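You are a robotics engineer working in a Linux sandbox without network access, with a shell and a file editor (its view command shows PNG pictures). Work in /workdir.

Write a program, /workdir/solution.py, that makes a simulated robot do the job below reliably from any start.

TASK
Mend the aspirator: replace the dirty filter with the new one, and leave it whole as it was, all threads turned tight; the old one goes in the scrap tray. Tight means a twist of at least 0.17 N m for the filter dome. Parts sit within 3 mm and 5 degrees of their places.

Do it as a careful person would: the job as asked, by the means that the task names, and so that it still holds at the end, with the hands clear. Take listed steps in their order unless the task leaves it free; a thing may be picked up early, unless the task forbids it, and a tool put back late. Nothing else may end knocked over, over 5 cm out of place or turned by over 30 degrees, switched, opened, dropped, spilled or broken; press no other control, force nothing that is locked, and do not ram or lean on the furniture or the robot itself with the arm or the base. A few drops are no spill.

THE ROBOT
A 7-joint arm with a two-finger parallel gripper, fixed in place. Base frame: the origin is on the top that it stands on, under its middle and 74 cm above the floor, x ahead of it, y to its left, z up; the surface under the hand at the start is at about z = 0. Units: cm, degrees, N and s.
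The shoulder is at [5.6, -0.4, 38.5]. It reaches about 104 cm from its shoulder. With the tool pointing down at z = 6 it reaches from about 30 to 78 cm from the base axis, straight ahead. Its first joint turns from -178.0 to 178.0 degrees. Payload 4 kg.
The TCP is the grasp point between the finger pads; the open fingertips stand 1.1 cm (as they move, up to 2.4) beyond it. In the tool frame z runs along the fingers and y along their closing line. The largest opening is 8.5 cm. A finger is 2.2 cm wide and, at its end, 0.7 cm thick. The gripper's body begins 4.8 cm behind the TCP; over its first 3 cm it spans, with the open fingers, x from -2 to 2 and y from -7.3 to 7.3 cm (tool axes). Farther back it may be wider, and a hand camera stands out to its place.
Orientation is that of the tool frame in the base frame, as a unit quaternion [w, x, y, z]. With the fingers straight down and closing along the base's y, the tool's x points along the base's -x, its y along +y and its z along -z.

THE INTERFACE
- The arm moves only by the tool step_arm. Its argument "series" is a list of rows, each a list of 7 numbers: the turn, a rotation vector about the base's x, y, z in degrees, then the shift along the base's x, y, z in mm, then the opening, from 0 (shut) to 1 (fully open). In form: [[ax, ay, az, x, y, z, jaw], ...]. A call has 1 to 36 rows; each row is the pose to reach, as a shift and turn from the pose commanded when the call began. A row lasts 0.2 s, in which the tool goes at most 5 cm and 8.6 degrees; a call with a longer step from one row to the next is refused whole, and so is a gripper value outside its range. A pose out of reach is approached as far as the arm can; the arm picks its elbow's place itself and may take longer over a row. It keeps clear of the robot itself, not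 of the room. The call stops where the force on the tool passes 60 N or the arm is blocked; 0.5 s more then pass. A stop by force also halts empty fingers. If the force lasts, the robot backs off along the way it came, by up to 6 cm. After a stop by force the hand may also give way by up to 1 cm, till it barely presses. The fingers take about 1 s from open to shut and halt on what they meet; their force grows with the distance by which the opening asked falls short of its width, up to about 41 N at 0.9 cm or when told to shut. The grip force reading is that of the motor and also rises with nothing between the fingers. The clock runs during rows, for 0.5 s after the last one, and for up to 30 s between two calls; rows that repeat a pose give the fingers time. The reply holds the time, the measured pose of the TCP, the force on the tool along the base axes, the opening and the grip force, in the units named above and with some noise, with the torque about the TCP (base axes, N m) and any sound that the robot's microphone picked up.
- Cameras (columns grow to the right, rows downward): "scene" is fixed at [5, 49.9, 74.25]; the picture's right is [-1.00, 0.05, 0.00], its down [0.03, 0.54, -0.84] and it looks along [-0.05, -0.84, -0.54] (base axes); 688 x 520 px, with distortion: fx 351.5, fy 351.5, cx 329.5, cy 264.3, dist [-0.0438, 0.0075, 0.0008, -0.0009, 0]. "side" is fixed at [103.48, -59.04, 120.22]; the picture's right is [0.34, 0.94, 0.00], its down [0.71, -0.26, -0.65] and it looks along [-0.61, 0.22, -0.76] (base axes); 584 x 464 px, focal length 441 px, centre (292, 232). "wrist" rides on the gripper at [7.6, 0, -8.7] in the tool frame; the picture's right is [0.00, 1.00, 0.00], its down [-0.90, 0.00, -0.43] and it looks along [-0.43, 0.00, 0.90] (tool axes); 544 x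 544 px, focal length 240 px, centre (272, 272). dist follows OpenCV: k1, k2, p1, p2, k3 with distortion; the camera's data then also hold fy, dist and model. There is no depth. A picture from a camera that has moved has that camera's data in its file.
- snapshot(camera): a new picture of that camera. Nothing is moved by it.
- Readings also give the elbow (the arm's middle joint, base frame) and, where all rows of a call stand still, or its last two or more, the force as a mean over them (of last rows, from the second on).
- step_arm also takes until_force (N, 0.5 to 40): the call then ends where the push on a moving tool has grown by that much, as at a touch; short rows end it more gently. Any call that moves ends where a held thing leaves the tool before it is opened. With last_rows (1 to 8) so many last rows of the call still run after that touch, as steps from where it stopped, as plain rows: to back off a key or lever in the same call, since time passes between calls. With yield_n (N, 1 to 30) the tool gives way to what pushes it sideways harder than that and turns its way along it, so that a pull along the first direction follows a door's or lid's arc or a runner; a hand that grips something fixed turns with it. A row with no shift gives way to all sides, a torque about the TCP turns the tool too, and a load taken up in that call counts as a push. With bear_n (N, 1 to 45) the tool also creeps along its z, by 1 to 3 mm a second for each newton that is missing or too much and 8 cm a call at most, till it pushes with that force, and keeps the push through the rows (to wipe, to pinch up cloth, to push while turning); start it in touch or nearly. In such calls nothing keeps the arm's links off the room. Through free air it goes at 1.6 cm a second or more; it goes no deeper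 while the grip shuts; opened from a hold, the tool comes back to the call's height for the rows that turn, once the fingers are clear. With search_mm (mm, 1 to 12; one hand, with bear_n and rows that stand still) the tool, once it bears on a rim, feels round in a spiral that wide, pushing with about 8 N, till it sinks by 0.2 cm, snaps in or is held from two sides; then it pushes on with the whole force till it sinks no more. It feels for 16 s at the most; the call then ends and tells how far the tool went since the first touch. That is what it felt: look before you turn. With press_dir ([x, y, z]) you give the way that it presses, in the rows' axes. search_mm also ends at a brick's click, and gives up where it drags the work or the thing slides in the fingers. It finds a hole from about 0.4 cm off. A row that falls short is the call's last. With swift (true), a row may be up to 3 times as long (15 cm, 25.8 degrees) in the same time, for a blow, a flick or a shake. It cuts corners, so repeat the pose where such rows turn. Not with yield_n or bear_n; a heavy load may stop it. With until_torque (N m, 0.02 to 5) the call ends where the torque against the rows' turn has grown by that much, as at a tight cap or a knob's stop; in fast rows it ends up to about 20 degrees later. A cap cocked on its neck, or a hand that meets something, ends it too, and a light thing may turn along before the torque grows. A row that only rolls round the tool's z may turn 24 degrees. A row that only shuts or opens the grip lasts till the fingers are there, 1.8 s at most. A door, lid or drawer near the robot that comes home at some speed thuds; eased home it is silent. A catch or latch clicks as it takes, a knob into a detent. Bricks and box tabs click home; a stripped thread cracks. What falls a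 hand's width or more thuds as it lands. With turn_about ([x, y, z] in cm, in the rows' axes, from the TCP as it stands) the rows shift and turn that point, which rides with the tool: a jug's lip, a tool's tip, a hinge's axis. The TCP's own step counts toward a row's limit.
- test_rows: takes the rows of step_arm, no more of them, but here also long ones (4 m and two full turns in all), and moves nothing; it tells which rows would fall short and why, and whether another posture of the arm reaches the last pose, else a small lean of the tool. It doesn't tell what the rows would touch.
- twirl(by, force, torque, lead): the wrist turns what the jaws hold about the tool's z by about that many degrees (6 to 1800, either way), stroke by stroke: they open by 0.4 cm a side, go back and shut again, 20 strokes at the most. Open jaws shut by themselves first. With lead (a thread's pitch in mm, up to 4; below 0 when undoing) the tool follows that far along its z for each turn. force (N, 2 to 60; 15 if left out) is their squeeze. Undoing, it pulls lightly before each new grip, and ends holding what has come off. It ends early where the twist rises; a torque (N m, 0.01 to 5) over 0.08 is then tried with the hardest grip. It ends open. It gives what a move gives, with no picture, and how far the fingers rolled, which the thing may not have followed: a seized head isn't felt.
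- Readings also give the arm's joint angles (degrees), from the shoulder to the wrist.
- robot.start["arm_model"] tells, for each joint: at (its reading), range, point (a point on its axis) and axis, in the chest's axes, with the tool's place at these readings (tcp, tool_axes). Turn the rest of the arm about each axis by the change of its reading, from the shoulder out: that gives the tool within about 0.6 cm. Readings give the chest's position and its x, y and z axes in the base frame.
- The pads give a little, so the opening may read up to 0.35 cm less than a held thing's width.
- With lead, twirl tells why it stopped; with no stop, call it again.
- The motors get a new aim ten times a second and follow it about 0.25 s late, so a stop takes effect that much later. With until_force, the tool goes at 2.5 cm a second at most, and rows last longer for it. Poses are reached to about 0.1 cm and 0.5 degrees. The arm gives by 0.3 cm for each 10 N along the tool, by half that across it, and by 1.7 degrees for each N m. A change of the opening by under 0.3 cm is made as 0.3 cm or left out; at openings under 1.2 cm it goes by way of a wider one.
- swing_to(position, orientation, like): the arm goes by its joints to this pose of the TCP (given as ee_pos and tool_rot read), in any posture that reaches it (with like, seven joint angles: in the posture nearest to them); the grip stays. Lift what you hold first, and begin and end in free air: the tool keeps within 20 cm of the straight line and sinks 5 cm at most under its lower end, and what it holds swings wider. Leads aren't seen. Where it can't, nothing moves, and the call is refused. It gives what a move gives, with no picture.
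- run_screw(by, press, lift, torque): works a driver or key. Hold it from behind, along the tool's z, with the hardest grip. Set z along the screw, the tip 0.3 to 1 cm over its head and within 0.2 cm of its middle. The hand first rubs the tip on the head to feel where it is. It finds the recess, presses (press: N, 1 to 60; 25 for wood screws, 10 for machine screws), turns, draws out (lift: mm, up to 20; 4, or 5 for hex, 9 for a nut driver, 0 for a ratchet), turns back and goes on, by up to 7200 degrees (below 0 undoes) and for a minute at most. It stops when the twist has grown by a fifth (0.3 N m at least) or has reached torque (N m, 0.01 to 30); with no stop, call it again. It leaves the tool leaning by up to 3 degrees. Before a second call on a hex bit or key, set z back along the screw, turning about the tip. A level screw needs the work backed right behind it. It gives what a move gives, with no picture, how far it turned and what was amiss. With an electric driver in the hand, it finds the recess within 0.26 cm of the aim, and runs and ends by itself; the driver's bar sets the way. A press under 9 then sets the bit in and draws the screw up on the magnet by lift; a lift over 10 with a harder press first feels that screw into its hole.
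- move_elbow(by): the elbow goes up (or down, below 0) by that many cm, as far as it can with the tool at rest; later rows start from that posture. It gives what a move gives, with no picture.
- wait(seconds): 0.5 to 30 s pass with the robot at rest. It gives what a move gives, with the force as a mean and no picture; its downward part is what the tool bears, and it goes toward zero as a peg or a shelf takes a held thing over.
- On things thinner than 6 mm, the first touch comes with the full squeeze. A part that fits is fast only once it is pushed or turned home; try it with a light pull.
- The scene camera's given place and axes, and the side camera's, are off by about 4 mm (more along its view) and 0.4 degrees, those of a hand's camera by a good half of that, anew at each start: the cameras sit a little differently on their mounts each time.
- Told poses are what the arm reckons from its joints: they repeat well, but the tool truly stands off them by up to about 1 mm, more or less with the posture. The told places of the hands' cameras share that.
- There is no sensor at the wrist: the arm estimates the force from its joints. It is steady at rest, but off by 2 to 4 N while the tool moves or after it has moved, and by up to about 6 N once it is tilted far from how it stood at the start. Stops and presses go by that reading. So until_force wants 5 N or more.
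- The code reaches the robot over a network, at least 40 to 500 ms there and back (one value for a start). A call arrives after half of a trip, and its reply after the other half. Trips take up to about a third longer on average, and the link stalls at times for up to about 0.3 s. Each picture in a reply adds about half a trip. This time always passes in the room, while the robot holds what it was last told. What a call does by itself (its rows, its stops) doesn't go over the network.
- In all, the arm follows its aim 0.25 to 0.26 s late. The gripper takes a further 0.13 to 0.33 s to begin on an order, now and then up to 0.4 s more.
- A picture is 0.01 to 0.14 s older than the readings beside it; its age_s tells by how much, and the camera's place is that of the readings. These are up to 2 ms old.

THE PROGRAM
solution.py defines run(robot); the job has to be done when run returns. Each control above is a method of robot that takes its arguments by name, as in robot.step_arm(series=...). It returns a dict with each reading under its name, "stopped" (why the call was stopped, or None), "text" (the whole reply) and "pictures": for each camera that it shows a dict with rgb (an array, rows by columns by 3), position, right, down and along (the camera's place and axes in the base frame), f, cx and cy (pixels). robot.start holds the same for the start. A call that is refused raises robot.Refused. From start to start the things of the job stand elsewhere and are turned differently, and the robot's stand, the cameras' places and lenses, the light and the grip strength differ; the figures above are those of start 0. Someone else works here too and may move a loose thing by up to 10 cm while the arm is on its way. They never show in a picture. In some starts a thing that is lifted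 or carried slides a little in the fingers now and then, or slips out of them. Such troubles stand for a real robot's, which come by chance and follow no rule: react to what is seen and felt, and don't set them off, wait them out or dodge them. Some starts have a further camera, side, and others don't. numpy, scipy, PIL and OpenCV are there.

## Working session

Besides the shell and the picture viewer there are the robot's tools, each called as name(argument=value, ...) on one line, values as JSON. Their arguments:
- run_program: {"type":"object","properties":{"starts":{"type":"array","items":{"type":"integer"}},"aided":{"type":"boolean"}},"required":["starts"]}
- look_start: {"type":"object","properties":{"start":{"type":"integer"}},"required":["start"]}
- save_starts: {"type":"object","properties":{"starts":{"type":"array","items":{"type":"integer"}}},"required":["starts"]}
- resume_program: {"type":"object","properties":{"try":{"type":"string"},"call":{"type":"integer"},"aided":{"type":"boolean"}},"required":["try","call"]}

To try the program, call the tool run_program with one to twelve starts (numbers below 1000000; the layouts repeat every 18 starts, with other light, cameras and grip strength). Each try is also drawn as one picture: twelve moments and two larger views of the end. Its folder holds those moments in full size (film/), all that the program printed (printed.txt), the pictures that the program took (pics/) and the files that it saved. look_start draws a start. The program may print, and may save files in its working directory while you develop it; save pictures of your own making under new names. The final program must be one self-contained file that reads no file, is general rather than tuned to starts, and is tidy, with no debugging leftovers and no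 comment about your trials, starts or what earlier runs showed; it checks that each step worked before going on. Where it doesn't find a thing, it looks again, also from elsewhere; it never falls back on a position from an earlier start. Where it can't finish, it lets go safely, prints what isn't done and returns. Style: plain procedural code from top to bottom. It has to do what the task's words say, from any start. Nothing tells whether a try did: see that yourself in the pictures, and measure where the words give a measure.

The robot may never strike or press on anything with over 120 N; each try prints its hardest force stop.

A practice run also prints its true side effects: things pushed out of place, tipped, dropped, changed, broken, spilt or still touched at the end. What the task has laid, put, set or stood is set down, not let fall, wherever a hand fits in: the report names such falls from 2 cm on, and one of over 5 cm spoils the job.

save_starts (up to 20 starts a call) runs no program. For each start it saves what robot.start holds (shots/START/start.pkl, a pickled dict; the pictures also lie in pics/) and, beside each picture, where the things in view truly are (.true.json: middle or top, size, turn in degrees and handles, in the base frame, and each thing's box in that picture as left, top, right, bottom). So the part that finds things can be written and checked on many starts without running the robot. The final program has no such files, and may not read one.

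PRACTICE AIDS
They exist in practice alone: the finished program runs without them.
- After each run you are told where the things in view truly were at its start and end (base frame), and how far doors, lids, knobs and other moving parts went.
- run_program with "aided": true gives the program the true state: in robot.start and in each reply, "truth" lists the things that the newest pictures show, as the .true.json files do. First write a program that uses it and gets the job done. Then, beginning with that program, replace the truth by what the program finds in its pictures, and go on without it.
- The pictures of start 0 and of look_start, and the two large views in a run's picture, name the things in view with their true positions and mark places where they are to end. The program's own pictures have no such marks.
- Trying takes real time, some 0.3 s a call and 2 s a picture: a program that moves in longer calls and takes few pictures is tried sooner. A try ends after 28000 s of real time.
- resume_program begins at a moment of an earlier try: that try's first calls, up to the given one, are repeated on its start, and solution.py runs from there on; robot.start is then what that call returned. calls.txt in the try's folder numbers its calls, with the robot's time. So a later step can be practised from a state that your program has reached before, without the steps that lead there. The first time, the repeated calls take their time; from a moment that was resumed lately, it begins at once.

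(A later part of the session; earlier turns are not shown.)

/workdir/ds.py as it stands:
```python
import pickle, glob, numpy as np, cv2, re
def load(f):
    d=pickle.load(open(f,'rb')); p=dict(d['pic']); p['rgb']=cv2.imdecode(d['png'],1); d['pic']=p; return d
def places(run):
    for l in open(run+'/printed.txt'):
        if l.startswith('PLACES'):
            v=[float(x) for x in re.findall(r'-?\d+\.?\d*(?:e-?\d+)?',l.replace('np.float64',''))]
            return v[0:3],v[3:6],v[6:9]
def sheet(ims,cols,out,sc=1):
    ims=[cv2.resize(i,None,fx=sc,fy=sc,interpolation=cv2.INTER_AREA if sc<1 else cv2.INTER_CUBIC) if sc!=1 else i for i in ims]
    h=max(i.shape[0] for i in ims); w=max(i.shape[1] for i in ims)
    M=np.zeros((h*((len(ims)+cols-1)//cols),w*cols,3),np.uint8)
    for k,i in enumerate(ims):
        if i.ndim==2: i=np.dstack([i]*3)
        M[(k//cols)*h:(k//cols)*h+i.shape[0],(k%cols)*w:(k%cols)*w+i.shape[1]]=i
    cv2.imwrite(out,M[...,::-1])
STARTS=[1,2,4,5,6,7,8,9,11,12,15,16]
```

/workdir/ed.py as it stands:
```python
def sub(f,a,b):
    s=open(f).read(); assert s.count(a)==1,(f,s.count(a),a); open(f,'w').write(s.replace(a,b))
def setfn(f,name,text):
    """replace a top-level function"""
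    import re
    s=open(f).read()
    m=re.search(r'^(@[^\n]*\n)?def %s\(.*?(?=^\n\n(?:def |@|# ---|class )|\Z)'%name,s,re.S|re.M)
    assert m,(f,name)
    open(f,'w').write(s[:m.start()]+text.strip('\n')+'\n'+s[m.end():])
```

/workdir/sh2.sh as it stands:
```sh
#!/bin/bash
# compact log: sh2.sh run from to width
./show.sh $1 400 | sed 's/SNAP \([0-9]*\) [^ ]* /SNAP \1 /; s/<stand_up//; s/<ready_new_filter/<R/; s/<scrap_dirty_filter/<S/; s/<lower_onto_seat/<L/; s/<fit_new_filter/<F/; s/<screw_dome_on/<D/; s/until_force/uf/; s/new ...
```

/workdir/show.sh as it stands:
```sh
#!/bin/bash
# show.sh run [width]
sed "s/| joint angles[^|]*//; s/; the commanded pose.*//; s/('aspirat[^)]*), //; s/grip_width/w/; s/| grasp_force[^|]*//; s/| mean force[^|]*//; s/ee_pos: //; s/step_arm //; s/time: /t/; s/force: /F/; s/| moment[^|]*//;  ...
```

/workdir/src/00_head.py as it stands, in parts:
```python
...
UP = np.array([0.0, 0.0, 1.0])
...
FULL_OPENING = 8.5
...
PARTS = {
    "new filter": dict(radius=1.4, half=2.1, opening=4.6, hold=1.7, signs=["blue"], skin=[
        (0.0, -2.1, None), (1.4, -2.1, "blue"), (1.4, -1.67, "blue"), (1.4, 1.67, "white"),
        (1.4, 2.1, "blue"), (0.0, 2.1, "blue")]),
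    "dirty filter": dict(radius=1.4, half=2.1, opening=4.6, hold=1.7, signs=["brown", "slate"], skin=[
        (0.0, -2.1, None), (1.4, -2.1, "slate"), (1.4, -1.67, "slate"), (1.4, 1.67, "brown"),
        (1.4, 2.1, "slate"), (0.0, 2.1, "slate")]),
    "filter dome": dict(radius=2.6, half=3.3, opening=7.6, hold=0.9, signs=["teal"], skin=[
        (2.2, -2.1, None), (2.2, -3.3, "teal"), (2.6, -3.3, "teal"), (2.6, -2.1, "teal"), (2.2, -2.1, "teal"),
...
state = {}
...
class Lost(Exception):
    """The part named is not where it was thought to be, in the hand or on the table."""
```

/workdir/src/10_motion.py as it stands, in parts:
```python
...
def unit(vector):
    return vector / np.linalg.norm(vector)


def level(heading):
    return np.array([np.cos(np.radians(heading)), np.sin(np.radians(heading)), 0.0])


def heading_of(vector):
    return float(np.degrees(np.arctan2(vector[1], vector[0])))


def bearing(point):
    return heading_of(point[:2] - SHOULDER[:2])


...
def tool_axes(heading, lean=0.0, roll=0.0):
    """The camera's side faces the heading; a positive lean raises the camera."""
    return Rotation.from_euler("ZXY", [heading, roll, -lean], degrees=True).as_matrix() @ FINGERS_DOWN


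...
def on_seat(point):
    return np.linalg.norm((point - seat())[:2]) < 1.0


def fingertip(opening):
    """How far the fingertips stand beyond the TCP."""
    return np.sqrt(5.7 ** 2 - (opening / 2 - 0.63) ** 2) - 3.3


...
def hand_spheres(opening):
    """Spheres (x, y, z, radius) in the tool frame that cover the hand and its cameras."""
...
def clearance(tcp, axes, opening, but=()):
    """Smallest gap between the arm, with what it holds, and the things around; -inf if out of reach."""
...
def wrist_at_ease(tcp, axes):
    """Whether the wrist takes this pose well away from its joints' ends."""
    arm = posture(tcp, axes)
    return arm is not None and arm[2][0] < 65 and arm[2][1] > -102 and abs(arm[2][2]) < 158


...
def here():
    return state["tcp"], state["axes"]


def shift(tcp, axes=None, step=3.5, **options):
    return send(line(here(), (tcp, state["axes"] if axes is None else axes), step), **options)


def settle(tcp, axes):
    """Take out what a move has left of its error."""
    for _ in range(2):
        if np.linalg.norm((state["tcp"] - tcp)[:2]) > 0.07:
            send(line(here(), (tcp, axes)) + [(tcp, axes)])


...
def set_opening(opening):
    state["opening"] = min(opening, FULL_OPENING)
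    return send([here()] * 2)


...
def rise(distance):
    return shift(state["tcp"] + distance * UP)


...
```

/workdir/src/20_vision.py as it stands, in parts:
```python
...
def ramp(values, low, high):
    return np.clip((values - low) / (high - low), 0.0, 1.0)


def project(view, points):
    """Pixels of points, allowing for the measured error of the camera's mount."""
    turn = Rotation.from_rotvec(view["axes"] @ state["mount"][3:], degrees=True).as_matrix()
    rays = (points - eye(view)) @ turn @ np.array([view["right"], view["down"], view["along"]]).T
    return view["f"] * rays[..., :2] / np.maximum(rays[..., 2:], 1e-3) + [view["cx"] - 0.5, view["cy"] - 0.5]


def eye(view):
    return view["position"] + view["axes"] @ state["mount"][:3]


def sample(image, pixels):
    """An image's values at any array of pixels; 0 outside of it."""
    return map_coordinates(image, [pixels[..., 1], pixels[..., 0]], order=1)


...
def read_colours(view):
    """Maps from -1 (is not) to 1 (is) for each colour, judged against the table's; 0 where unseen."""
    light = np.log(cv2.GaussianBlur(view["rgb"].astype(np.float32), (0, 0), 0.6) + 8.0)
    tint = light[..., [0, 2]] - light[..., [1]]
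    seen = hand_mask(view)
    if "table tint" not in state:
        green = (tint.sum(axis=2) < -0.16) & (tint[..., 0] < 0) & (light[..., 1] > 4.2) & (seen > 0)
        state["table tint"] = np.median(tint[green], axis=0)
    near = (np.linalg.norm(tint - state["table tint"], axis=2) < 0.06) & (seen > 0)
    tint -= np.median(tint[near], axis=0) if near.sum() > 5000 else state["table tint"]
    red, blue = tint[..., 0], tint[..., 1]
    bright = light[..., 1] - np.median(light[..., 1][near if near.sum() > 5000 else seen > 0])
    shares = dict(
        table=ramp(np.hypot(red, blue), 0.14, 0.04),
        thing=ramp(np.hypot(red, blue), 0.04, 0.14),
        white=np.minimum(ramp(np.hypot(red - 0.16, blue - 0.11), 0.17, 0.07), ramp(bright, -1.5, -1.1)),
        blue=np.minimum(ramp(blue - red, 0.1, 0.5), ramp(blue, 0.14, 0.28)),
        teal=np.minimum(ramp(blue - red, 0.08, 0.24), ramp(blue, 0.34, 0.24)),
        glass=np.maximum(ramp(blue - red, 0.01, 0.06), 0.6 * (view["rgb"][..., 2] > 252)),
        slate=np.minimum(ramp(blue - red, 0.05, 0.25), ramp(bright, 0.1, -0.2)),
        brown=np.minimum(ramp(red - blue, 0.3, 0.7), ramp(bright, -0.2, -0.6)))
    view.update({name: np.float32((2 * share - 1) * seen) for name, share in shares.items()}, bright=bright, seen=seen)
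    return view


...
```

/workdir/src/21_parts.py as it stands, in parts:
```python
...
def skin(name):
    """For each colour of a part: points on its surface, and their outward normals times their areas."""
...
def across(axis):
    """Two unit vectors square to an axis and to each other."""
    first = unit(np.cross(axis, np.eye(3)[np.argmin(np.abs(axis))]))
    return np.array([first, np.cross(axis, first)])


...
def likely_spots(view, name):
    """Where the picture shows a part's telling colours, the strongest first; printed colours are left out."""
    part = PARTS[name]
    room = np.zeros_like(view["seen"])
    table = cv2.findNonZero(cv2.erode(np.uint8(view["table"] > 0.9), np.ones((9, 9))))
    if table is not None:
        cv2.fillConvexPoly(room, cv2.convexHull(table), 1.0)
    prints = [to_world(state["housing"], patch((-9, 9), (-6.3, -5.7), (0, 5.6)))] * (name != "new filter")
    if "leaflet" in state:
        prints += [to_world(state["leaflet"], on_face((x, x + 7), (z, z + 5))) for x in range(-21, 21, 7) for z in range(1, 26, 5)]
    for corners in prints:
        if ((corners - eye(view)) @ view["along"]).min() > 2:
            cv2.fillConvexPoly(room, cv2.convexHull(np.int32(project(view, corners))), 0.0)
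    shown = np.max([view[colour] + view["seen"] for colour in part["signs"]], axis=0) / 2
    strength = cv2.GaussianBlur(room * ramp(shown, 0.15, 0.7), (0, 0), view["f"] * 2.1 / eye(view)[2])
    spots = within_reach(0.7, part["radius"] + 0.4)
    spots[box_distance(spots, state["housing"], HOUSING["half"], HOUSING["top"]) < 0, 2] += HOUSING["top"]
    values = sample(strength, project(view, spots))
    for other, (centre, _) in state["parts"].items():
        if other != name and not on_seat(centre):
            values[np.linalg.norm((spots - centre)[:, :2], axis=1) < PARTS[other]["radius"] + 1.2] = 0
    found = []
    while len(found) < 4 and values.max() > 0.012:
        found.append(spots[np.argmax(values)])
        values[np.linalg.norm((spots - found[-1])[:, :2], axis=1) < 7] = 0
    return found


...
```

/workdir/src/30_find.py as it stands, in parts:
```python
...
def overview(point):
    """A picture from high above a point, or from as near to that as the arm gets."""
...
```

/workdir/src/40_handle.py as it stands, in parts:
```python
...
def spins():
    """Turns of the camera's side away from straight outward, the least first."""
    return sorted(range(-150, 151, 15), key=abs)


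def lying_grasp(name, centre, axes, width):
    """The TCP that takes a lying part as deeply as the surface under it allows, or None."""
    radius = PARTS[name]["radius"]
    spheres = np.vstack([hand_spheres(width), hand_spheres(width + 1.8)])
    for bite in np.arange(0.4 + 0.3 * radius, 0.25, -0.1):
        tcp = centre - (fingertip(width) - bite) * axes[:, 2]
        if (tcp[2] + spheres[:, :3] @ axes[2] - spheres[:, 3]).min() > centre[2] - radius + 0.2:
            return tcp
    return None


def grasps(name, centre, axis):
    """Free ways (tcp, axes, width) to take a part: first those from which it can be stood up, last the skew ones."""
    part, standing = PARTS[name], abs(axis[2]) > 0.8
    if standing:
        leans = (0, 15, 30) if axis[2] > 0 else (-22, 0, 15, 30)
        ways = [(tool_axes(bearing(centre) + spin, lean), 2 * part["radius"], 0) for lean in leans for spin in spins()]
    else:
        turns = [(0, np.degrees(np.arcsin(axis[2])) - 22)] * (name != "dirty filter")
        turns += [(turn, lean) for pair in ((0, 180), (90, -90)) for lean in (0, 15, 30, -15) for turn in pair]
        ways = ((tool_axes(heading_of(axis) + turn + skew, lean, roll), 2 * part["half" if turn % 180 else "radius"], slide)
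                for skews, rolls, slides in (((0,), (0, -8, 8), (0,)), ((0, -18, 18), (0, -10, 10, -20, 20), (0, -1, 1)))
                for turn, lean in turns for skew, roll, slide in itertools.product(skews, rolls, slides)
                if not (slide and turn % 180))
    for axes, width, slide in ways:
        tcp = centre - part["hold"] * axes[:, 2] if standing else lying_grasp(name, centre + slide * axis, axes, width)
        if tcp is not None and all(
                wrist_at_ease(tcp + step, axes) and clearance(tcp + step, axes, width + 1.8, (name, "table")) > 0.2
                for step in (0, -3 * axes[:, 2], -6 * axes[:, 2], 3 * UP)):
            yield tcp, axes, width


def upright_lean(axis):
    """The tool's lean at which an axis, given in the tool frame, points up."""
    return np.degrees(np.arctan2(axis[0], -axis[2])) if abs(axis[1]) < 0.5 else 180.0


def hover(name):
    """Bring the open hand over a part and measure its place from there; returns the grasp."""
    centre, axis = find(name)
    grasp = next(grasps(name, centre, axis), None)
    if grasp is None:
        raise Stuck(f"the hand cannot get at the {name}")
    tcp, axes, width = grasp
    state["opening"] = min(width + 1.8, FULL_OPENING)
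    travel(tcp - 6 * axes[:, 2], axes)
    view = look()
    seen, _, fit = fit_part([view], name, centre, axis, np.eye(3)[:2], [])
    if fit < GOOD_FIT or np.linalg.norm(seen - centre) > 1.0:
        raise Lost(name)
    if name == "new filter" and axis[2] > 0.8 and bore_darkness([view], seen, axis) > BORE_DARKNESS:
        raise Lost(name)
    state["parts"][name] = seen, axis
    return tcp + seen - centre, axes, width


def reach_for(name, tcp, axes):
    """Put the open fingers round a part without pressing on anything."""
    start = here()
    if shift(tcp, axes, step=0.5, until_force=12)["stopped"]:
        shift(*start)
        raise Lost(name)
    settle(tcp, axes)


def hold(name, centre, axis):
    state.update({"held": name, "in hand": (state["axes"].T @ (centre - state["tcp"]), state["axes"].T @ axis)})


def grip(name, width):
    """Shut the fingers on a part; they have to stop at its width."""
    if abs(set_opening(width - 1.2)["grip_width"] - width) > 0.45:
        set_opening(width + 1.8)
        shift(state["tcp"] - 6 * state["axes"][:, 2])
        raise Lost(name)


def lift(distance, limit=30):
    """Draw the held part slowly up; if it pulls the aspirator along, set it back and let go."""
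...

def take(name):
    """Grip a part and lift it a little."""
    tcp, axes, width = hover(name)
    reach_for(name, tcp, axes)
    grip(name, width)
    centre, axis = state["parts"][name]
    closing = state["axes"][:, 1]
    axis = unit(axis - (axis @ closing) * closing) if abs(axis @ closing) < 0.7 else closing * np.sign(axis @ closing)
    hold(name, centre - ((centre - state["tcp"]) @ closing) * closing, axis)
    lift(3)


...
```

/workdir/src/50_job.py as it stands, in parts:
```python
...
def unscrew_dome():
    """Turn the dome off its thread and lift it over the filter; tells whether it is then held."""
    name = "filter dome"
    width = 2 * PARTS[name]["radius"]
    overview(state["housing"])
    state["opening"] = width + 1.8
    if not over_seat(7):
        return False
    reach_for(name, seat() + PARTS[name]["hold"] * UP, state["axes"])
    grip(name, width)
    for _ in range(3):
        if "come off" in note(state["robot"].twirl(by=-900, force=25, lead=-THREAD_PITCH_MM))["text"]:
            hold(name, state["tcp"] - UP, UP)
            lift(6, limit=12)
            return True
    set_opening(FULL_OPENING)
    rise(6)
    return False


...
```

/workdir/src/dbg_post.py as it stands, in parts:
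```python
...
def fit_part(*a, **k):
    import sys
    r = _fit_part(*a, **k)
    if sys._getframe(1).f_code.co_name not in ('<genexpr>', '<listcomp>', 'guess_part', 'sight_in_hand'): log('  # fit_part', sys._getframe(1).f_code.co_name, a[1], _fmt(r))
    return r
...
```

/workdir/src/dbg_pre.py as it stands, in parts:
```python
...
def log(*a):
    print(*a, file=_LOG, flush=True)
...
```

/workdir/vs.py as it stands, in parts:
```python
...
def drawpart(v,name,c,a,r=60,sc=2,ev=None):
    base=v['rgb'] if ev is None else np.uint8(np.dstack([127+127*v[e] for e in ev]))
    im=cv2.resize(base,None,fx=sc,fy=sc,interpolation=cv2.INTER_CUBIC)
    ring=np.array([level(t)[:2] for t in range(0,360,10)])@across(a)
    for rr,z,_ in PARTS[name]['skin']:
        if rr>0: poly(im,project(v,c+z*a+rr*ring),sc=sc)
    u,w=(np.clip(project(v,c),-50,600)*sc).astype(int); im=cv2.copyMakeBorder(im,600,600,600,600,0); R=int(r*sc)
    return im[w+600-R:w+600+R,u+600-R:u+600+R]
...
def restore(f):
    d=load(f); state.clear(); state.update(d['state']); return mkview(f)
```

```bash
cd /workdir; cat > t22.py <<'EOF'
from vs import *
import pickle
out=[o for o in pickle.load(open('dirty.pkl','rb')) if o[3]>5 and o[4]<27]
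ims=[]
seen={}
for f,c,yaw,tilt,dist in out:
    key=(f.split('/')[1],tuple(c)); seen[key]=seen.get(key,0)+1
    if seen[key]>2: continue
    v=restore(f); c=np.array(c)
    best=max([fit_part([v],'dirty filter',c,level(yaw+k),np.eye(3)[:2]) for k in (0,90)],key=lambda r:r[2])
    print(f,c,dist,np.round(best[2],2))
    for colour,(pts,nrm) in skin('dirty filter').items():
        basis=np.vstack([across(best[1]),best[1]]); rays=basis@(eye(v)-best[0])-pts
        ang=(nrm*rays).sum(1)/np.linalg.norm(rays,axis=1)/np.linalg.norm(nrm,axis=1)
        px=project(v,best[0]+pts[ang>0.5]@basis)
        light=np.log(cv2.GaussianBlur(v['rgb'].astype(np.float32),(0,0),0.6)+8); tint=light[...,[0,2]]-light[...,[1]]-state['table tint']
        q=lambda im:np.round(np.percentile(sample(im,px),[15,50,85]),2)
        print('   ',colour,'red',q(tint[...,0]),'blue',q(tint[...,1]),'r-b',q(tint[...,0]-tint[...,1]),'bright',q(v['bright']))
    ims.append(np.vstack([drawpart(v,'dirty filter',best[0],best[1],50,2),drawpart(v,'dirty filter',best[0],best[1],50,2,('brown','table','slate'))]))
cv2.imwrite('a.png',np.hstack(ims)[...,::-1])
EOF
python t22.py
```

```text
runs/020_start11/snap_023.pkl [72.  19.7  1.4] 19 0.68
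    slate red [-0.17 -0.09 -0.04] blue [0.27 0.32 0.35] r-b [-0.5  -0.39 -0.33] bright [-0.59 -0.37 -0.21]
    brown red [0.34 0.36 0.38] blue [-0.41 -0.35 -0.29] r-b [0.63 0.72 0.79] bright [-0.79 -0.68 -0.56]
runs/020_start11/snap_024.pkl [72.  19.7  1.4] 18 0.57
    slate red [-0.37 -0.33 -0.07] blue [0.28 0.32 0.33] r-b [-0.68 -0.65 -0.35] bright [-1.07 -1.   -0.5 ]
    brown red [0.33 0.35 0.37] blue [-0.34 -0.27 -0.21] r-b [0.54 0.61 0.7 ] bright [-0.82 -0.67 -0.54]
runs/020_start11/snap_029.pkl [74.1 29.4  1.8] 19 0.45
    slate red [-0.07 -0.03  0.02] blue [0.26 0.29 0.33] r-b [-0.39 -0.32 -0.23] bright [-0.59 -0.36 -0.24]
    brown red [0.3  0.35 0.38] blue [-0.37 -0.28 -0.11] r-b [0.41 0.62 0.75] bright [-0.92 -0.73 -0.6 ]
runs/020_start2/snap_020.pkl [36.9 63.3  1.4] 19 0.33
    slate red [-0.06 -0.03 -0.01] blue [0.25 0.28 0.3 ] r-b [-0.37 -0.31 -0.27] bright [-0.49 -0.35 -0.23]
    brown red [0.3  0.33 0.35] blue [-0.31 -0.23 -0.19] r-b [0.49 0.56 0.65] bright [-0.77 -0.62 -0.52]
runs/020_start2/snap_021.pkl [36.9 63.3  1.4] 18 0.3
    slate red [-0.45 -0.3  -0.02] blue [0.17 0.27 0.37] r-b [-0.79 -0.5  -0.3 ] bright [-2.16 -1.52 -0.36]
    brown red [0.3  0.31 0.34] blue [-0.28 -0.19 -0.16] r-b [0.47 0.51 0.62] bright [-0.81 -0.6  -0.5 ]
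runs/020_start2/snap_026.pkl [33.  73.4  1.8] 20 0.16
    slate red [-0.04 -0.01  0.03] blue [0.23 0.27 0.3 ] r-b [-0.34 -0.28 -0.2 ] bright [-0.6  -0.38 -0.28]
    brown red [0.25 0.32 0.34] blue [-0.27 -0.22 -0.06] r-b [0.32 0.54 0.6 ] bright [-0.85 -0.75 -0.62]
runs/020_start2/snap_029.pkl [33.  73.4  1.8] 19 0.1
    slate red [-0.04 -0.01  0.02] blue [0.25 0.28 0.29] r-b [-0.33 -0.29 -0.23] bright [-0.46 -0.29 -0.15]
    brown red [0.28 0.31 0.33] blue [-0.27 -0.2  -0.12] r-b [0.39 0.52 0.6 ] bright [-0.79 -0.63 -0.48]
runs/020_start6/snap_027.pkl [ 31.4 -74.4   1.8] 19 0.07
    slate red [-0.07 -0.03  0.02] blue [0.26 0.29 0.31] r-b [-0.38 -0.31 -0.24] bright [-0.55 -0.28 -0.16]
    brown red [0.26 0.32 0.34] blue [-0.24 -0.18 -0.06] r-b [0.32 0.5  0.58] bright [-0.75 -0.6  -0.49]
runs/020_start6/snap_030.pkl [ 31.4 -74.4   1.8] 19 0.06
    slate red [-0.06 -0.02  0.  ] blue [0.27 0.29 0.31] r-b [-0.37 -0.31 -0.26] bright [-0.57 -0.31 -0.18]
    brown red [0.26 0.32 0.34] blue [-0.24 -0.18 -0.05] r-b [0.31 0.49 0.58] bright [-0.76 -0.58 -0.48]
```

View /workdir/a.png

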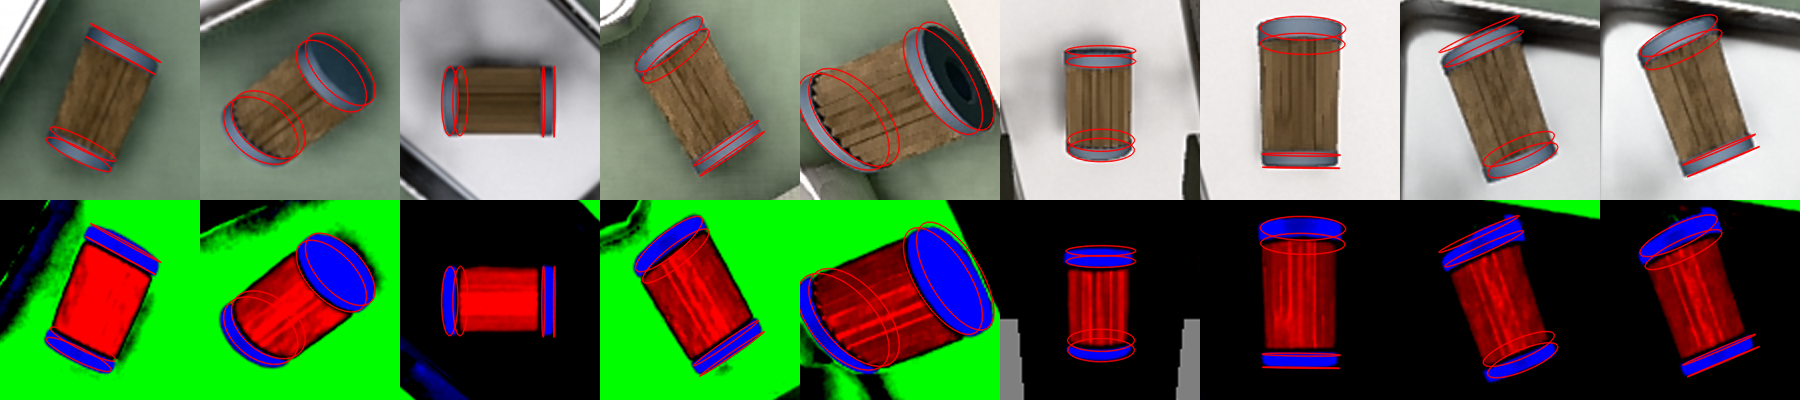

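```bash
cd /workdir; cat ed.py; python - <<'EOF'
from ed import *
sub('src/20_vision.py','brown=np.minimum(ramp(red - blue, 0.3, 0.7), ramp(bright, -0.2, -0.6))','brown=np.minimum(ramp(red - blue, 0.15, 0.45), ramp(bright, -0.05, -0.4))')
sub('src/20_vision.py','ramp(bright, 0.1, -0.2)','ramp(bright, 0.2, -0.1)')
sub('src/21_parts.py','''    for corners in prints:
''','''    for other, (centre, axis) in state["parts"].items():
        if other != name and not on_seat(centre):
            rim = np.array([level(angle)[:2] for angle in range(0, 360, 30)]) @ across(axis) * (PARTS[other]["radius"] + 0.6)
            prints.append(np.vstack([centre + rim + end * (PARTS[other]["half"] + 0.6) * axis for end in (-1, 1)]))
    for corners in prints:
''')
sub('src/21_parts.py','''    for other, (centre, _) in state["parts"].items():
        if other != name and not on_seat(centre):
            values[np.linalg.norm((spots - centre)[:, :2], axis=1) < PARTS[other]["radius"] + 1.2] = 0
''','')
EOF
python t22.py | grep runs
cat > t23.py <<'EOF'
from vs import *
import pickle,sys
name=sys.argv[1]
n=0;bad=0;rank=[]
for f in sorted(glob.glob('runs/0[12]*/snap_*.pkl')):
    d=pickle.load(open(f,'rb'))
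    if not d.get('state') or 'mount' not in d['state'] or d.get('cam')!='wrist' or 'overview' not in d['who'] or 'tray' not in d['state'] or d['held'] or 'table tint' not in d['state']: continue
    if int(f[5:8])<17: continue
    t=[t for t in d['truth'] or [] if t['name']==name]
    if not t or 'centre' not in t[0]: continue
    c=np.array(t[0]['centre'])
    v=restore(f)
    if name=='dirty filter' and on_seat(c) and on_seat(state['parts'].get('filter dome',(c*0,))[0]): continue
    state['parts'].pop(name,None)
    sp=likely_spots(v,name)
    r=[i for i,s in enumerate(sp) if np.linalg.norm((s-c)[:2])<6]
    rank.append((r[0] if r else -1,len(sp)))
    if not r or r[0]>0: print(f,c,np.round(sp,0).tolist())
from collections import Counter
print(Counter(rank))
EOF
for n in "dirty filter" "new filter" "filter dome"; do python t23.py "$n" | tail -12 | cut -c1-200; done
```

```text
def sub(f,a,b):
    s=open(f).read(); assert s.count(a)==1,(f,s.count(a),a); open(f,'w').write(s.replace(a,b))
def setfn(f,name,text):
    """replace a top-level function"""
    import re
    s=open(f).read()
    m=re.search(r'^(@[^\n]*\n)?def %s\(.*?(?=^\n\n(?:def |@|# ---|class )|\Z)'%name,s,re.S|re.M)
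    assert m,(f,name)
    open(f,'w').write(s[:m.start()]+text.strip('\n')+'\n'+s[m.end():])
runs/020_start11/snap_023.pkl [72.  19.7  1.4] 19 0.83
runs/020_start11/snap_024.pkl [72.  19.7  1.4] 18 0.83
runs/020_start11/snap_029.pkl [74.1 29.4  1.8] 19 0.72
runs/020_start2/snap_020.pkl [36.9 63.3  1.4] 19 0.79
runs/020_start2/snap_021.pkl [36.9 63.3  1.4] 18 0.79
runs/020_start2/snap_026.pkl [33.  73.4  1.8] 20 0.65
runs/020_start2/snap_029.pkl [33.  73.4  1.8] 19 0.68
runs/020_start6/snap_027.pkl [ 31.4 -74.4   1.8] 19 0.69
runs/020_start6/snap_030.pkl [ 31.4 -74.4   1.8] 19 0.69
runs/017_start8/snap_021.pkl [57.6 -5.9  9.1] [[54.0, 33.0, 2.0], [57.0, -5.0, 7.0], [57.0, 26.0, 2.0], [49.0, 38.0, 2.0]]
runs/018_start11/snap_025.pkl [73.9 29.2  2.5] [[44.0, -7.0, 2.0]]
runs/018_start3/snap_027.pkl [39.9 -3.2  2.5] [[41.0, 26.0, 2.0]]
runs/019_start12/snap_021.pkl [30.8 69.2  2.5] [[40.0, 48.0, 2.0], [31.0, 70.0, 2.0], [31.0, 62.0, 2.0], [31.0, 77.0, 2.0]]
runs/019_start3/snap_021.pkl [39.6 -3.3  2.5] [[63.0, 5.0, 2.0], [38.0, -2.0, 2.0]]
runs/020_start11/snap_014.pkl [60.2 13.   9.1] [[67.0, 7.0, 2.0], [60.0, 13.0, 7.0], [47.0, 1.0, 2.0]]
runs/020_start15/snap_038.pkl [32.2 62.2  2.5] [[33.0, 44.0, 2.0], [33.0, 63.0, 2.0], [25.0, 49.0, 7.0], [7.0, 35.0, 2.0]]
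runs/020_start5/snap_034.pkl [36.  -6.2  2.5] [[51.0, -15.0, 7.0], [58.0, -3.0, 2.0], [35.0, -6.0, 2.0], [45.0, -11.0, 2.0]]
runs/020_start5/snap_039.pkl [36.  -6.2  2.5] [[65.0, -19.0, 2.0], [51.0, -15.0, 7.0], [35.0, -5.0, 2.0], [45.0, -11.0, 2.0]]
runs/020_start6/snap_049.pkl [ 31.4 -74.4   1.8] [[25.0, -72.0, 2.0], [-5.0, -42.0, 2.0], [-4.0, -35.0, 2.0]]
Counter({(0, 4): 57, (0, 3): 25, (0, 2): 24, (0, 1): 5, (1, 4): 3, (-1, 1): 2, (2, 4): 2, (1, 2): 1, (1, 3): 1, (-1, 3): 1})
runs/019_start10/snap_020.pkl [42.2 30.6  2.1] [[32.0, 54.0, 7.0], [42.0, 33.0, 2.0]]
Counter({(0, 2): 94, (0, 1): 85, (0, 3): 12, (1, 2): 1})
runs/019_start17/snap_021.pkl [48.9 51.5  3.3] [[33.0, 51.0, 9.0], [47.0, 51.0, 3.0], [54.0, 51.0, 3.0]]
runs/019_start2/snap_015.pkl [50.  50.5  3.3] [[35.0, 54.0, 9.0], [48.0, 51.0, 3.0]]
runs/019_start3/snap_015.pkl [69.8 -5.5  3.3] [[54.0, -12.0, 9.0], [68.0, -7.0, 3.0], [47.0, -11.0, 3.0]]
runs/019_start6/snap_016.pkl [ -6.8 -65.8   3.3] [[11.0, -63.0, 9.0], [-5.0, -65.0, 3.0]]
runs/020_start11/snap_019.pkl [73.2 -1.7  3.3] [[60.0, 13.0, 9.0], [72.0, -0.0, 3.0]]
runs/020_start15/snap_026.pkl [37.  38.   3.3] [[25.0, 49.0, 9.0], [35.0, 40.0, 3.0], [40.0, 34.0, 3.0]]
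runs/020_start15/snap_029.pkl [37.  38.   3.3] [[33.0, 63.0, 3.0], [35.0, 40.0, 3.0], [40.0, 34.0, 3.0]]
runs/020_start2/snap_015.pkl [50.  50.5  3.3] [[35.0, 54.0, 9.0], [48.0, 51.0, 3.0]]
runs/020_start5/snap_020.pkl [60.9 -4.   3.3] [[51.0, -15.0, 9.0], [61.0, -6.0, 3.0]]
runs/020_start6/snap_022.pkl [ -6.8 -65.8   3.3] [[11.0, -63.0, 9.0], [-5.0, -65.0, 3.0]]
runs/020_start6/snap_029.pkl [ -6.8 -65.8   3.3] [[30.0, -73.0, 3.0], [-5.0, -66.0, 3.0], [35.0, -77.0, 3.0]]
Counter({(0, 2): 66, (0, 1): 54, (0, 3): 29, (1, 2): 14, (1, 3): 13, (0, 4): 11, (1, 4): 5})
```

```bash
cd /workdir; ./sh2.sh runs/020_start1 28 76 190
```

```text
28 set_opening<grip<take<R 2  t60.0 | [69.97, -24.67, 3.74] | F[-1.6, 0.2, 1.5] | w: 2.75 
29 shift<lift<take<R 12 uf: 30 t63.4 | [70.0, -24.7, 6.67] | F[-1.3, -1.5, -0.6] | w: 2.75 
  # aside_pose  -> [59.02, 7.6, 2.68], arr 
  # INJECTED DROP Nter 4 38
30 travel<put_aside<R 7  t65.8 | [68.9, -21.12, 17.37] | F[-2.6, -1.6, 2.7] | w: 4.11 | heard: thud
31 travel<put_aside<R 3  t67.9 | [68.91, -21.13, 17.35] | F[-2.6, -1.5, 2.7] | w: 1.63 
  # ready_new_filter RAISED Lost Nter
32 set_opening<find<R 2  t70.2 | [68.91, -21.13, 17.35] | F[-2.8, -1.5, 2.6] | w: 8.53 
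33 travel<overview<round_housing<find 19  t75.1 | [60.32, -11.62, 39.95] | F[0.3, -2.1, 0.8] | w: 8.53 
34 SNAP 12 [N, [71.0, -18.2, 1.4], -71.0, 90, D [56.5, -8.8, 9.1], 143.0, 0, O, [56.5, -8.8, 9.1], 143.0, 0]
  # likely_spots Nter -> [72.4, -17.9, 1.8] 
35 travel<look_at<inspect<find 9  t78.7 | [65.14, -15.97, 12.15] | F[-0.2, 1.4, -0.3] | w: 8.53 
36 SNAP 13 [N, [71.0, -18.2, 1.4], -71.0, 90, D [56.5, -8.8, 9.1], 143.0, 0, O, [56.5, -8.8, 9.1], 143.0, 0]
  # likely_spots Nter -> [72.4, -17.9, 1.8] 
  # guess_part Nter -> [71.07, -18.18, 0.98], [0.94, 0.32, 0.11], 0.90 
37 travel<look_at<inspect<find 17  t84.3 | [68.42, -14.84, 10.47] | F[-1.0, -0.5, 0.1] | w: 8.53 
38 SNAP 14 [N, [71.0, -18.2, 1.4], -71.0, 90, D [56.5, -8.8, 9.1], 143.0, 0, O, [56.5, -8.8, 9.1], 143.0, 0]
39 travel<look_at<inspect<find 12  t88.3 | [76.65, -8.41, 8.98] | F[-0.6, -2.3, 3.0] | w: 8.53 
40 SNAP 15 [N, [71.0, -18.2, 1.4], -71.0, 90, D [56.5, -8.8, 9.1], 143.0, 0, O, [56.5, -8.8, 9.1], 143.0, 0]
  # fit_part inspect Nter [71.04, -18.21, 1.38], [0.94, 0.33, 0.07], 0.78
  # bore_darkness  -> 0.53 
  # bore_darkness  -> 0.06 
  # inspect Nter -> [71.04, -18.21, 1.38], [-0.94, -0.33, -0.07] 
41 travel<hover<take<R 31  t96.5 | [71.16, -20.6, 8.38] | F[-1.7, -1.7, 1.6] | w: 6.05 
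42 SNAP 16 [N, [71.0, -18.2, 1.4], -71.0, 90, D [56.5, -8.8, 9.1], 143.0, 0, O, [56.5, -8.8, 9.1], 143.0, 0]
  # fit_part hover Nter [71.05, -18.18, 1.38], [-0.94, -0.33, -0.07], 0.79
43 shift<reach_for<take<R 12 uf: 12 t100.5 | [71.03, -18.66, 2.95] | F[-1.4, -1.4, 1.3] | w: 6.05 
44 settle<reach_for<take<R 2  t101.8 | [71.06, -18.83, 3.04] | F[-1.7, -1.4, 2.1] | w: 6.05 
45 settle<reach_for<take<R 2  t103.0 | [71.14, -18.6, 2.93] | F[-2.1, -0.2, 1.1] | w: 6.05 
46 set_opening<grip<take<R 2  t104.9 | [71.16, -18.59, 2.95] | F[-2.5, -0.1, 1.1] | w: 4.9 
47 set_opening<grip<take<R 2  t106.6 | [71.16, -18.59, 2.95] | F[-2.2, -0.1, 0.7] | w: 6.05 
48 shift<grip<take<R 2  t107.8 | [71.27, -20.4, 8.71] | F[-1.3, -0.7, -0.1] | w: 6.05 
  # ready_new_filter RAISED Lost Nter
49 set_opening<find<R 2  t109.8 | [71.25, -20.44, 8.7] | F[-2.1, -0.1, 1.1] | w: 8.53 
50 travel<overview<round_housing<find 21  t115.0 | [60.39, -11.65, 39.99] | F[-0.1, -1.8, 0.5] | w: 8.53 
51 SNAP 17 [N, [71.1, -18.1, 1.4], -70.0, 90, D [56.5, -8.8, 9.1], 143.0, 0, O, [56.5, -8.8, 9.1], 143.0, 0]
  # likely_spots Nter -> [72.4, -17.9, 1.8] 
52 travel<look_at<inspect<find 9  t118.5 | [65.06, -15.94, 12.2] | F[-0.6, -2.1, 0.6] | w: 8.53 
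53 SNAP 18 [N, [71.1, -18.1, 1.4], -70.0, 90, D [56.5, -8.8, 9.1], 143.0, 0, O, [56.5, -8.8, 9.1], 143.0, 0]
  # likely_spots Nter -> [72.4, -17.9, 1.8] 
  # guess_part Nter -> [71.16, -18.07, 1.09], [0.93, 0.33, 0.12], 0.89 
54 travel<look_at<inspect<find 17  t124.0 | [68.6, -14.94, 10.6] | F[-2.0, -2.0, -1.1] | w: 8.53 
55 SNAP 19 [N, [71.1, -18.1, 1.4], -70.0, 90, D [56.5, -8.8, 9.1], 143.0, 0, O, [56.5, -8.8, 9.1], 143.0, 0]
56 travel<look_at<inspect<find 11  t127.8 | [76.53, -8.11, 8.72] | F[-0.8, -2.5, 0.9] | w: 8.53 
57 SNAP 20 [N, [71.1, -18.1, 1.4], -70.0, 90, D [56.5, -8.8, 9.1], 143.0, 0, O, [56.5, -8.8, 9.1], 143.0, 0]
  # fit_part inspect Nter [71.12, -18.09, 1.35], [0.94, 0.34, 0.07], 0.79
  # bore_darkness  -> 0.64 
  # bore_darkness  -> 0.09 
  # inspect Nter -> [71.12, -18.09, 1.35], [-0.94, -0.34, -0.07] 
58 travel<hover<take<R 30  t135.9 | [71.34, -20.43, 8.7] | F[-1.5, -0.6, -2.1] | w: 6.05 
59 SNAP 21 [N, [71.1, -18.1, 1.4], -70.0, 90, D [56.5, -8.8, 9.1], 143.0, 0, O, [56.5, -8.8, 9.1], 143.0, 0]
  # fit_part hover Nter [71.14, -18.08, 1.35], [-0.94, -0.34, -0.07], 0.78
60 shift<reach_for<take<R 13 uf: 12 t140.1 | [71.2, -18.65, 2.92] | F[-0.1, -1.8, 1.1] | w: 6.05 
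61 set_opening<grip<take<R 2  t142.1 | [71.21, -18.64, 2.93] | F[-1.2, -0.9, 1.5] | w: 4.9 
62 set_opening<grip<take<R 2  t143.9 | [71.22, -18.64, 2.94] | F[-1.4, -0.8, 1.4] | w: 6.05 
63 shift<grip<take<R 2  t145.2 | [71.38, -20.4, 8.64] | F[-2.7, -0.6, 1.5] | w: 6.05 
  # ready_new_filter RAISED Lost Nter
64 set_opening<find<R 2  t147.2 | [71.42, -20.43, 8.68] | F[-0.5, -1.9, -0.1] | w: 8.53 
65 travel<overview<round_housing<find 20  t152.2 | [60.29, -11.65, 39.97] | F[-1.7, -2.2, -1.2] | w: 8.53 
66 SNAP 22 [N, [71.2, -18.2, 1.4], -70.0, 90, D [56.5, -8.8, 9.1], 143.0, 0, O, [56.5, -8.8, 9.1], 143.0, 0]
  # likely_spots Nter -> [72.4, -17.9, 1.8] 
67 travel<look_at<inspect<find 9  t155.8 | [65.08, -15.92, 12.18] | F[-0.6, -3.2, 0.2] | w: 8.53 
68 SNAP 23 [N, [71.2, -18.2, 1.4], -70.0, 90, D [56.5, -8.8, 9.1], 143.0, 0, O, [56.5, -8.8, 9.1], 143.0, 0]
  # likely_spots Nter -> [72.4, -17.9, 1.8] 
  # guess_part Nter -> [71.26, -18.16, 1.08], [0.94, 0.33, 0.12], 0.90 
69 travel<look_at<inspect<find 17  t161.2 | [68.6, -15.03, 10.58] | F[-2.3, -0.6, 0.8] | w: 8.53 
70 SNAP 24 [N, [71.2, -18.2, 1.4], -70.0, 90, D [56.5, -8.8, 9.1], 143.0, 0, O, [56.5, -8.8, 9.1], 143.0, 0]
71 travel<look_at<inspect<find 12  t165.2 | [76.88, -8.18, 8.95] | F[0.9, -1.4, 1.1] | w: 8.53 
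72 SNAP 25 [N, [71.2, -18.2, 1.4], -70.0, 90, D [56.5, -8.8, 9.1], 143.0, 0, O, [56.5, -8.8, 9.1], 143.0, 0]
  # fit_part inspect Nter [71.21, -18.18, 1.37], [0.93, 0.35, 0.06], 0.81
  # bore_darkness  -> 0.53 
  # bore_darkness  -> 0.07 
  # inspect Nter -> [71.21, -18.18, 1.37], [-0.93, -0.35, -0.06] 
  # ready_new_filter RAISED Stuck the hand cannot get at the Nter
73 set_opening<give_up 2  t167.5 | [76.77, -8.24, 8.77] | F[-0.7, -1.3, -0.9] | w: 8.53 
74 shift<rise<give_up 7  t170.5 | [76.55, -8.16, 26.93] | F[-0.8, -2.7, 0.7] | w: 8.53 | OOR: row 7 row 7: joint 4 at its end 1 is at the shoulder; short by 3.1 cm and 0.0 degrees
```

```bash
cd /workdir; cat > t24.py <<'EOF'
from vs import *
ims=[restore('runs/020_start1/snap_%03d.pkl'%k)['rgb'] for k in (12,13,16)]
cv2.imwrite('a.png',np.hstack(ims)[...,::-1])
print([ (t['name'],t.get('centre'),t.get('size'),t.get('yaw')) for t in load('runs/020_start1/snap_012.pkl')['truth']])
EOF
python t24.py
```

```text
[('aspirator', [60.7, -11.2, 4.2], [20.0, 13.2, 8.4], 143.0), ('new filter', [71.0, -18.2, 1.4], [2.8, 2.8, 4.2], -71.0), ('filter dome', [56.5, -8.8, 9.1], [5.3, 5.2, 6.6], 143.0), ('dirty filter', [56.5, -8.8, 9.1], [2.8, 2.8, 4.2], 143.0), ('scrap tray', None, [12.4, 9.4], 133.0), ('filter leaflet', [38.8, -26.6, 13.3], [42.0, 19.3, 26.5], 148.0), ('filter board', [69.4, -28.1, 0.5], [9.0, 9.0, 0.9], 139.0), ('scrap tray', [41.9, 0.1, 1.4], [13.0, 10.0, 2.8], 133.0)]
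```

View /workdir/a.png

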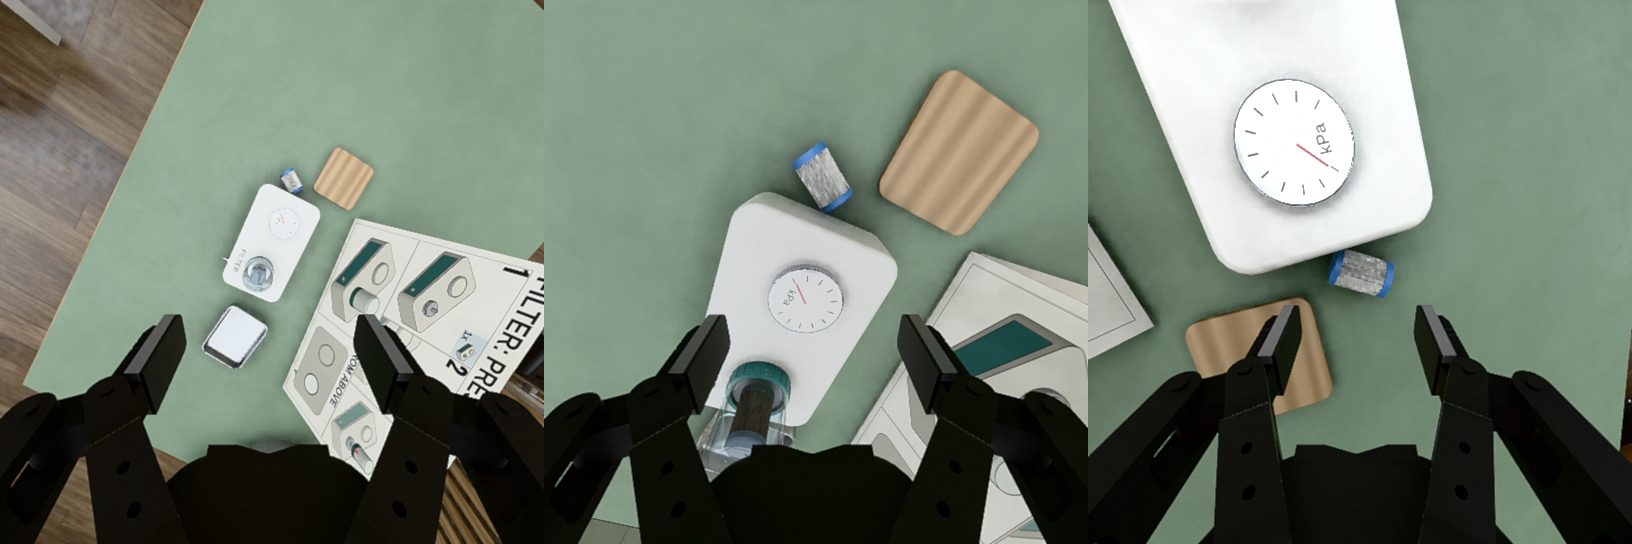

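```bash
cd /workdir; cp -r src src_bak_a; python - <<'EOF'
from ed import *
f='src/40_handle.py'
setfn(f,'lying_grasp','''
def breadth(name, axis, axes):
    """A part's width between the fingers once they have turned it square, and its width as it lies."""
    part, along = PARTS[name], min(abs(axis @ axes[:, 1]), 1.0)
    return 2 * part["half" if along > 0.7 else "radius"], 2 * (part["half"] * along + part["radius"] * np.sqrt(1 - along ** 2))


def lying_grasp(name, centre, axes, width, opening):
    """The TCP that takes a lying part as deeply as the surface under it allows, or None."""
    radius = PARTS[name]["radius"]
    spheres = np.vstack([hand_spheres(width), hand_spheres(opening)])
    for bite in np.arange(0.4 + 0.3 * radius, 0.25, -0.1):
        tcp = centre - (fingertip(width) - bite) * axes[:, 2]
        if (tcp[2] + spheres[:, :3] @ axes[2] - spheres[:, 3]).min() > centre[2] - radius + 0.2:
            return tcp
    return None
''')
setfn(f,'grasps','''
def grasps(name, centre, axis):
    """Free ways (tcp, axes, opening) to take a part: first those from which it can be stood up, last the skew ones."""
    standing = abs(axis[2]) > 0.8
    if standing:
        leans = (0, 15, 30) if axis[2] > 0 else (-22, 0, 15, 30)
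        ways = [(tool_axes(bearing(centre) + spin, lean), 0, play) for play in (1.7, 0.9) for lean in leans for spin in spins()]
    else:
        turns = [(0, np.degrees(np.arcsin(axis[2])) - 22)] * (name != "dirty filter")
        turns += [(turn, lean) for pair in ((0, 180), (90, -90)) for lean in (0, 15, 30, -15) for turn in pair]
        ways = ((tool_axes(heading_of(axis) + turn + skew, lean, roll), slide, play)
                for skews, rolls, slides, play in (((0,), (0, -8, 8), (0,), 1.5),
                                                   ((0, -12, 12, -24, 24), (0, -10, 10, -20, 20), (0, -1, 1), 0.7))
                for turn, lean in turns for skew, roll, slide in itertools.product(skews, rolls, slides)
                if not (slide and turn % 180))
    for axes, slide, play in ways:
        width, as_it_lies = breadth(name, axis, axes)
        opening = min(as_it_lies + play, FULL_OPENING)
        tcp = (centre - PARTS[name]["hold"] * axes[:, 2] if standing
               else lying_grasp(name, centre + slide * axis, axes, width, opening))
        if tcp is not None and opening > as_it_lies + 0.6 and all(
                wrist_at_ease(tcp + step, axes) and clearance(tcp + step, axes, opening, (name, "table")) > 0.13 * play
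                for step in (0, -3 * axes[:, 2], -6 * axes[:, 2], 3 * UP)):
            yield tcp, axes, opening
''')
sub(f,'''    tcp, axes, width = grasp
    state["opening"] = min(width + 1.8, FULL_OPENING)
''','''    tcp, axes, state["opening"] = grasp
''')
sub(f,'''    return tcp + seen - centre, axes, width
''','''    return tcp + seen - centre, axes
''')
setfn(f,'reach_for','''
def reach_for(name, tcp, axes):
    """Put the open fingers round a part without pressing on anything."""
    start = here()
    if not shift(tcp, axes, step=0.5, until_force=12)["stopped"]:
        settle(tcp, axes)
    elif np.linalg.norm(state["tcp"] - tcp) < 0.7:
        rise(0.3)
    else:
        shift(*start)
        raise Lost(name)
''')
setfn(f,'grip','''
def grip(name):
    """Shut the fingers on a part, where they have to stop at its width; returns its centre and axis."""
    (centre, axis), opening, closing = state["parts"][name], state["opening"], state["axes"][:, 1]
    width, as_it_lies = breadth(name, axis, state["axes"])
    gripped = set_opening(width - 1.2)["grip_width"]
    if not width - 0.45 < gripped < as_it_lies + 0.45:
        set_opening(opening)
        shift(state["tcp"] - 6 * state["axes"][:, 2])
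        raise Lost(name)
    if gripped < width + 0.3:
        axis = unit(axis - (axis @ closing) * closing) if abs(axis @ closing) < 0.7 else closing * np.sign(axis @ closing)
    return centre - ((centre - state["tcp"]) @ closing) * closing, axis
''')
setfn(f,'take','''
def take(name):
    """Grip a part and lift it a little."""
    reach_for(name, *hover(name))
    hold(name, *grip(name))
    lift(3)
''')
f='src/50_job.py'
sub(f,'''    width = 2 * PARTS[name]["radius"]
    overview(state["housing"])
    state["opening"] = width + 1.8
''','''    overview(state["housing"])
    state["opening"] = 2 * PARTS[name]["radius"] + 1.8
''')
sub(f,'    grip(name, width)\n','    grip(name)\n')
EOF
sed -i 's/opening=4.6, //; s/opening=7.6, //' src/00_head.py; grep -n '"opening"\]' src/[0-9]*.py | grep -v state | head; cat mc.py
```

```text
src/20_vision.py:28:    gap, tip = view["opening"] / 2, fingertip(view["opening"])
from vs import *
import sys,time,collections
import vs; G=vars(vs)
cnt=collections.Counter()
def fsend(poses,**k):
    for p in poses:
        cnt['rows']+=1
    state['tcp'],state['axes']=poses[-1]
    state['reply']={'grip_width':2*PARTS[state['held']]['radius'] if state['held'] else state['opening'],'joint angles':[0]*6+[wrap(tool_angles(state['axes'])[0]-bearing(state['tcp']))],'elbow':[0,0,999],'stopped':None,'text':''}
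    return state['reply']
G['send']=fsend
G['look']=lambda: {'x':1}
G['check_hold']=lambda v: False
def fhover(name):
    centre,axis=find(name); grasp=next(grasps(name,centre,axis),None)
    if grasp is None: raise Stuck('no grasp')
    tcp,axes,width=grasp; state['opening']=min(width+1.8,8.5); travel(tcp-6*axes[:,2],axes); return grasp,None
def ftake(name):
    (tcp,axes,width),_=fhover(name); shift(tcp,axes); c,a=state['parts'][name]; cnt['takes']+=1; state['takes']+=1
    cl=axes[:,1]; a=unit(a-(a@cl)*cl) if abs(a@cl)<0.7 else cl*np.sign(a@cl)
    state.update({'held':name,'in hand':(axes.T@(c-tcp),axes.T@a)}); fsend([here()])
G['take']=ftake
def fset(tcp):
    shift(tcp); name=state['held']; let_go(); c,a=state['parts'][name]
    if abs(a[2])>0.8: a=UP*np.sign(a[2])
    else: a=unit(a*[1,1,0])
    state['parts'][name]=(np.r_[c[:2],rest_height(name,a)],a); rise(7)
G['set_down']=fset
rng=np.random.default_rng(int(sys.argv[1])); name=sys.argv[2]; N=int(sys.argv[3])
for s in STARTS:
    ov=calib(s); base=dict(state); bad=[]; t0=time.time(); tk=[]
    for i in range(N):
        state.clear(); state.update(base); state['parts']={'filter dome':(seat(),UP)} if name!='filter dome' else {'new filter':(seat(),UP)}
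        state.update(opening=8.5,overview=ov[0],takes=0); fsend([(ov[0]['tcp'],ov[0]['axes'])])
        while True:
            p=to_world(state['housing'],[rng.uniform(-34,26),rng.uniform(-26,16),0]); a=level(rng.uniform(0,360))
            if rng.random()<0.15: a=UP*rng.choice([-1,1])
            p[2]=rest_height(name,a)
            if len(sys.argv)>4: p[:2]=to_world(state['housing'],[rng.uniform(-16,28),rng.uniform(-11,11),0])[:2]
            if box_distance(p[None],state['housing'],HOUSING['half'],99)[0]<-0.5: p[2]+=5.6
            if box_distance(p[None],state['tray'],TRAY['half'],99)[0]<0: p[2]+=0.4
            r=np.linalg.norm(p[:2]-SHOULDER[:2])
            if obstacle_distance(np.array([p+a*PARTS[name]['half']*.6,p-a*PARTS[name]['half']*.6]),('table',)).min()>min(PARTS[name]['radius'],rest_height(name,a)-abs(a[2])*PARTS[name]['half']*.6)-0.05 and (p[2]>5 or obstacle_distance(np.array([p+a*PARTS[name]['half']*k+(2.6-p[2])*UP for k in (-.6,.6)]),('table',)).min()>PARTS[name]['radius']) and 28<r<84: break
        stage='look'
        try:
            if look_at(p,UP) is None: raise Stuck('no look')
            way=level(heading_of(a) if abs(a[2])<0.8 else bearing(p)+90)
            n=sum(look_at(p,unit(UP+sd*way)) is not None for sd in (-.6,.6)); cnt['views%d'%n]+=1
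            state['parts'][name]=(p,a); stage='stand'
            stand_up(name); stage='final'; ftake(name); rise(3); travel(seat()+6.5*UP,tool_axes(bearing(seat())))
            tk.append(state['takes'])
        except Stuck as e:
            if 'free way' in str(e): print('  at',state['tcp'].round(1),round(np.linalg.norm(state['tcp'][:2]-SHOULDER[:2])),(tool_angles(state['axes'])-[bearing(state['tcp']),0,0]).round(),[round(clearance(state['tcp']+l*UP,state['axes'],5.2),1) for l in (0,3,6,10)])
            if 'free place' in str(e): print('  inhand',state['in hand'][0].round(1),state['in hand'][1].round(2),upright_lean(state['in hand'][1]),len(free_spots()))
            bad.append((stage,str(e)[:22],state['takes'],to_local(state['housing'],p[None])[0,:2].round().tolist(),round(r),round(wrap(heading_of(a)-state['housing'][2])),round(wrap(heading_of(a)-bearing(p))),int(a[2])))
    print(s,'t%.0f'%(time.time()-t0),np.bincount(tk),flush=True)
    for b in bad: print('    ',b)
print(cnt)
```

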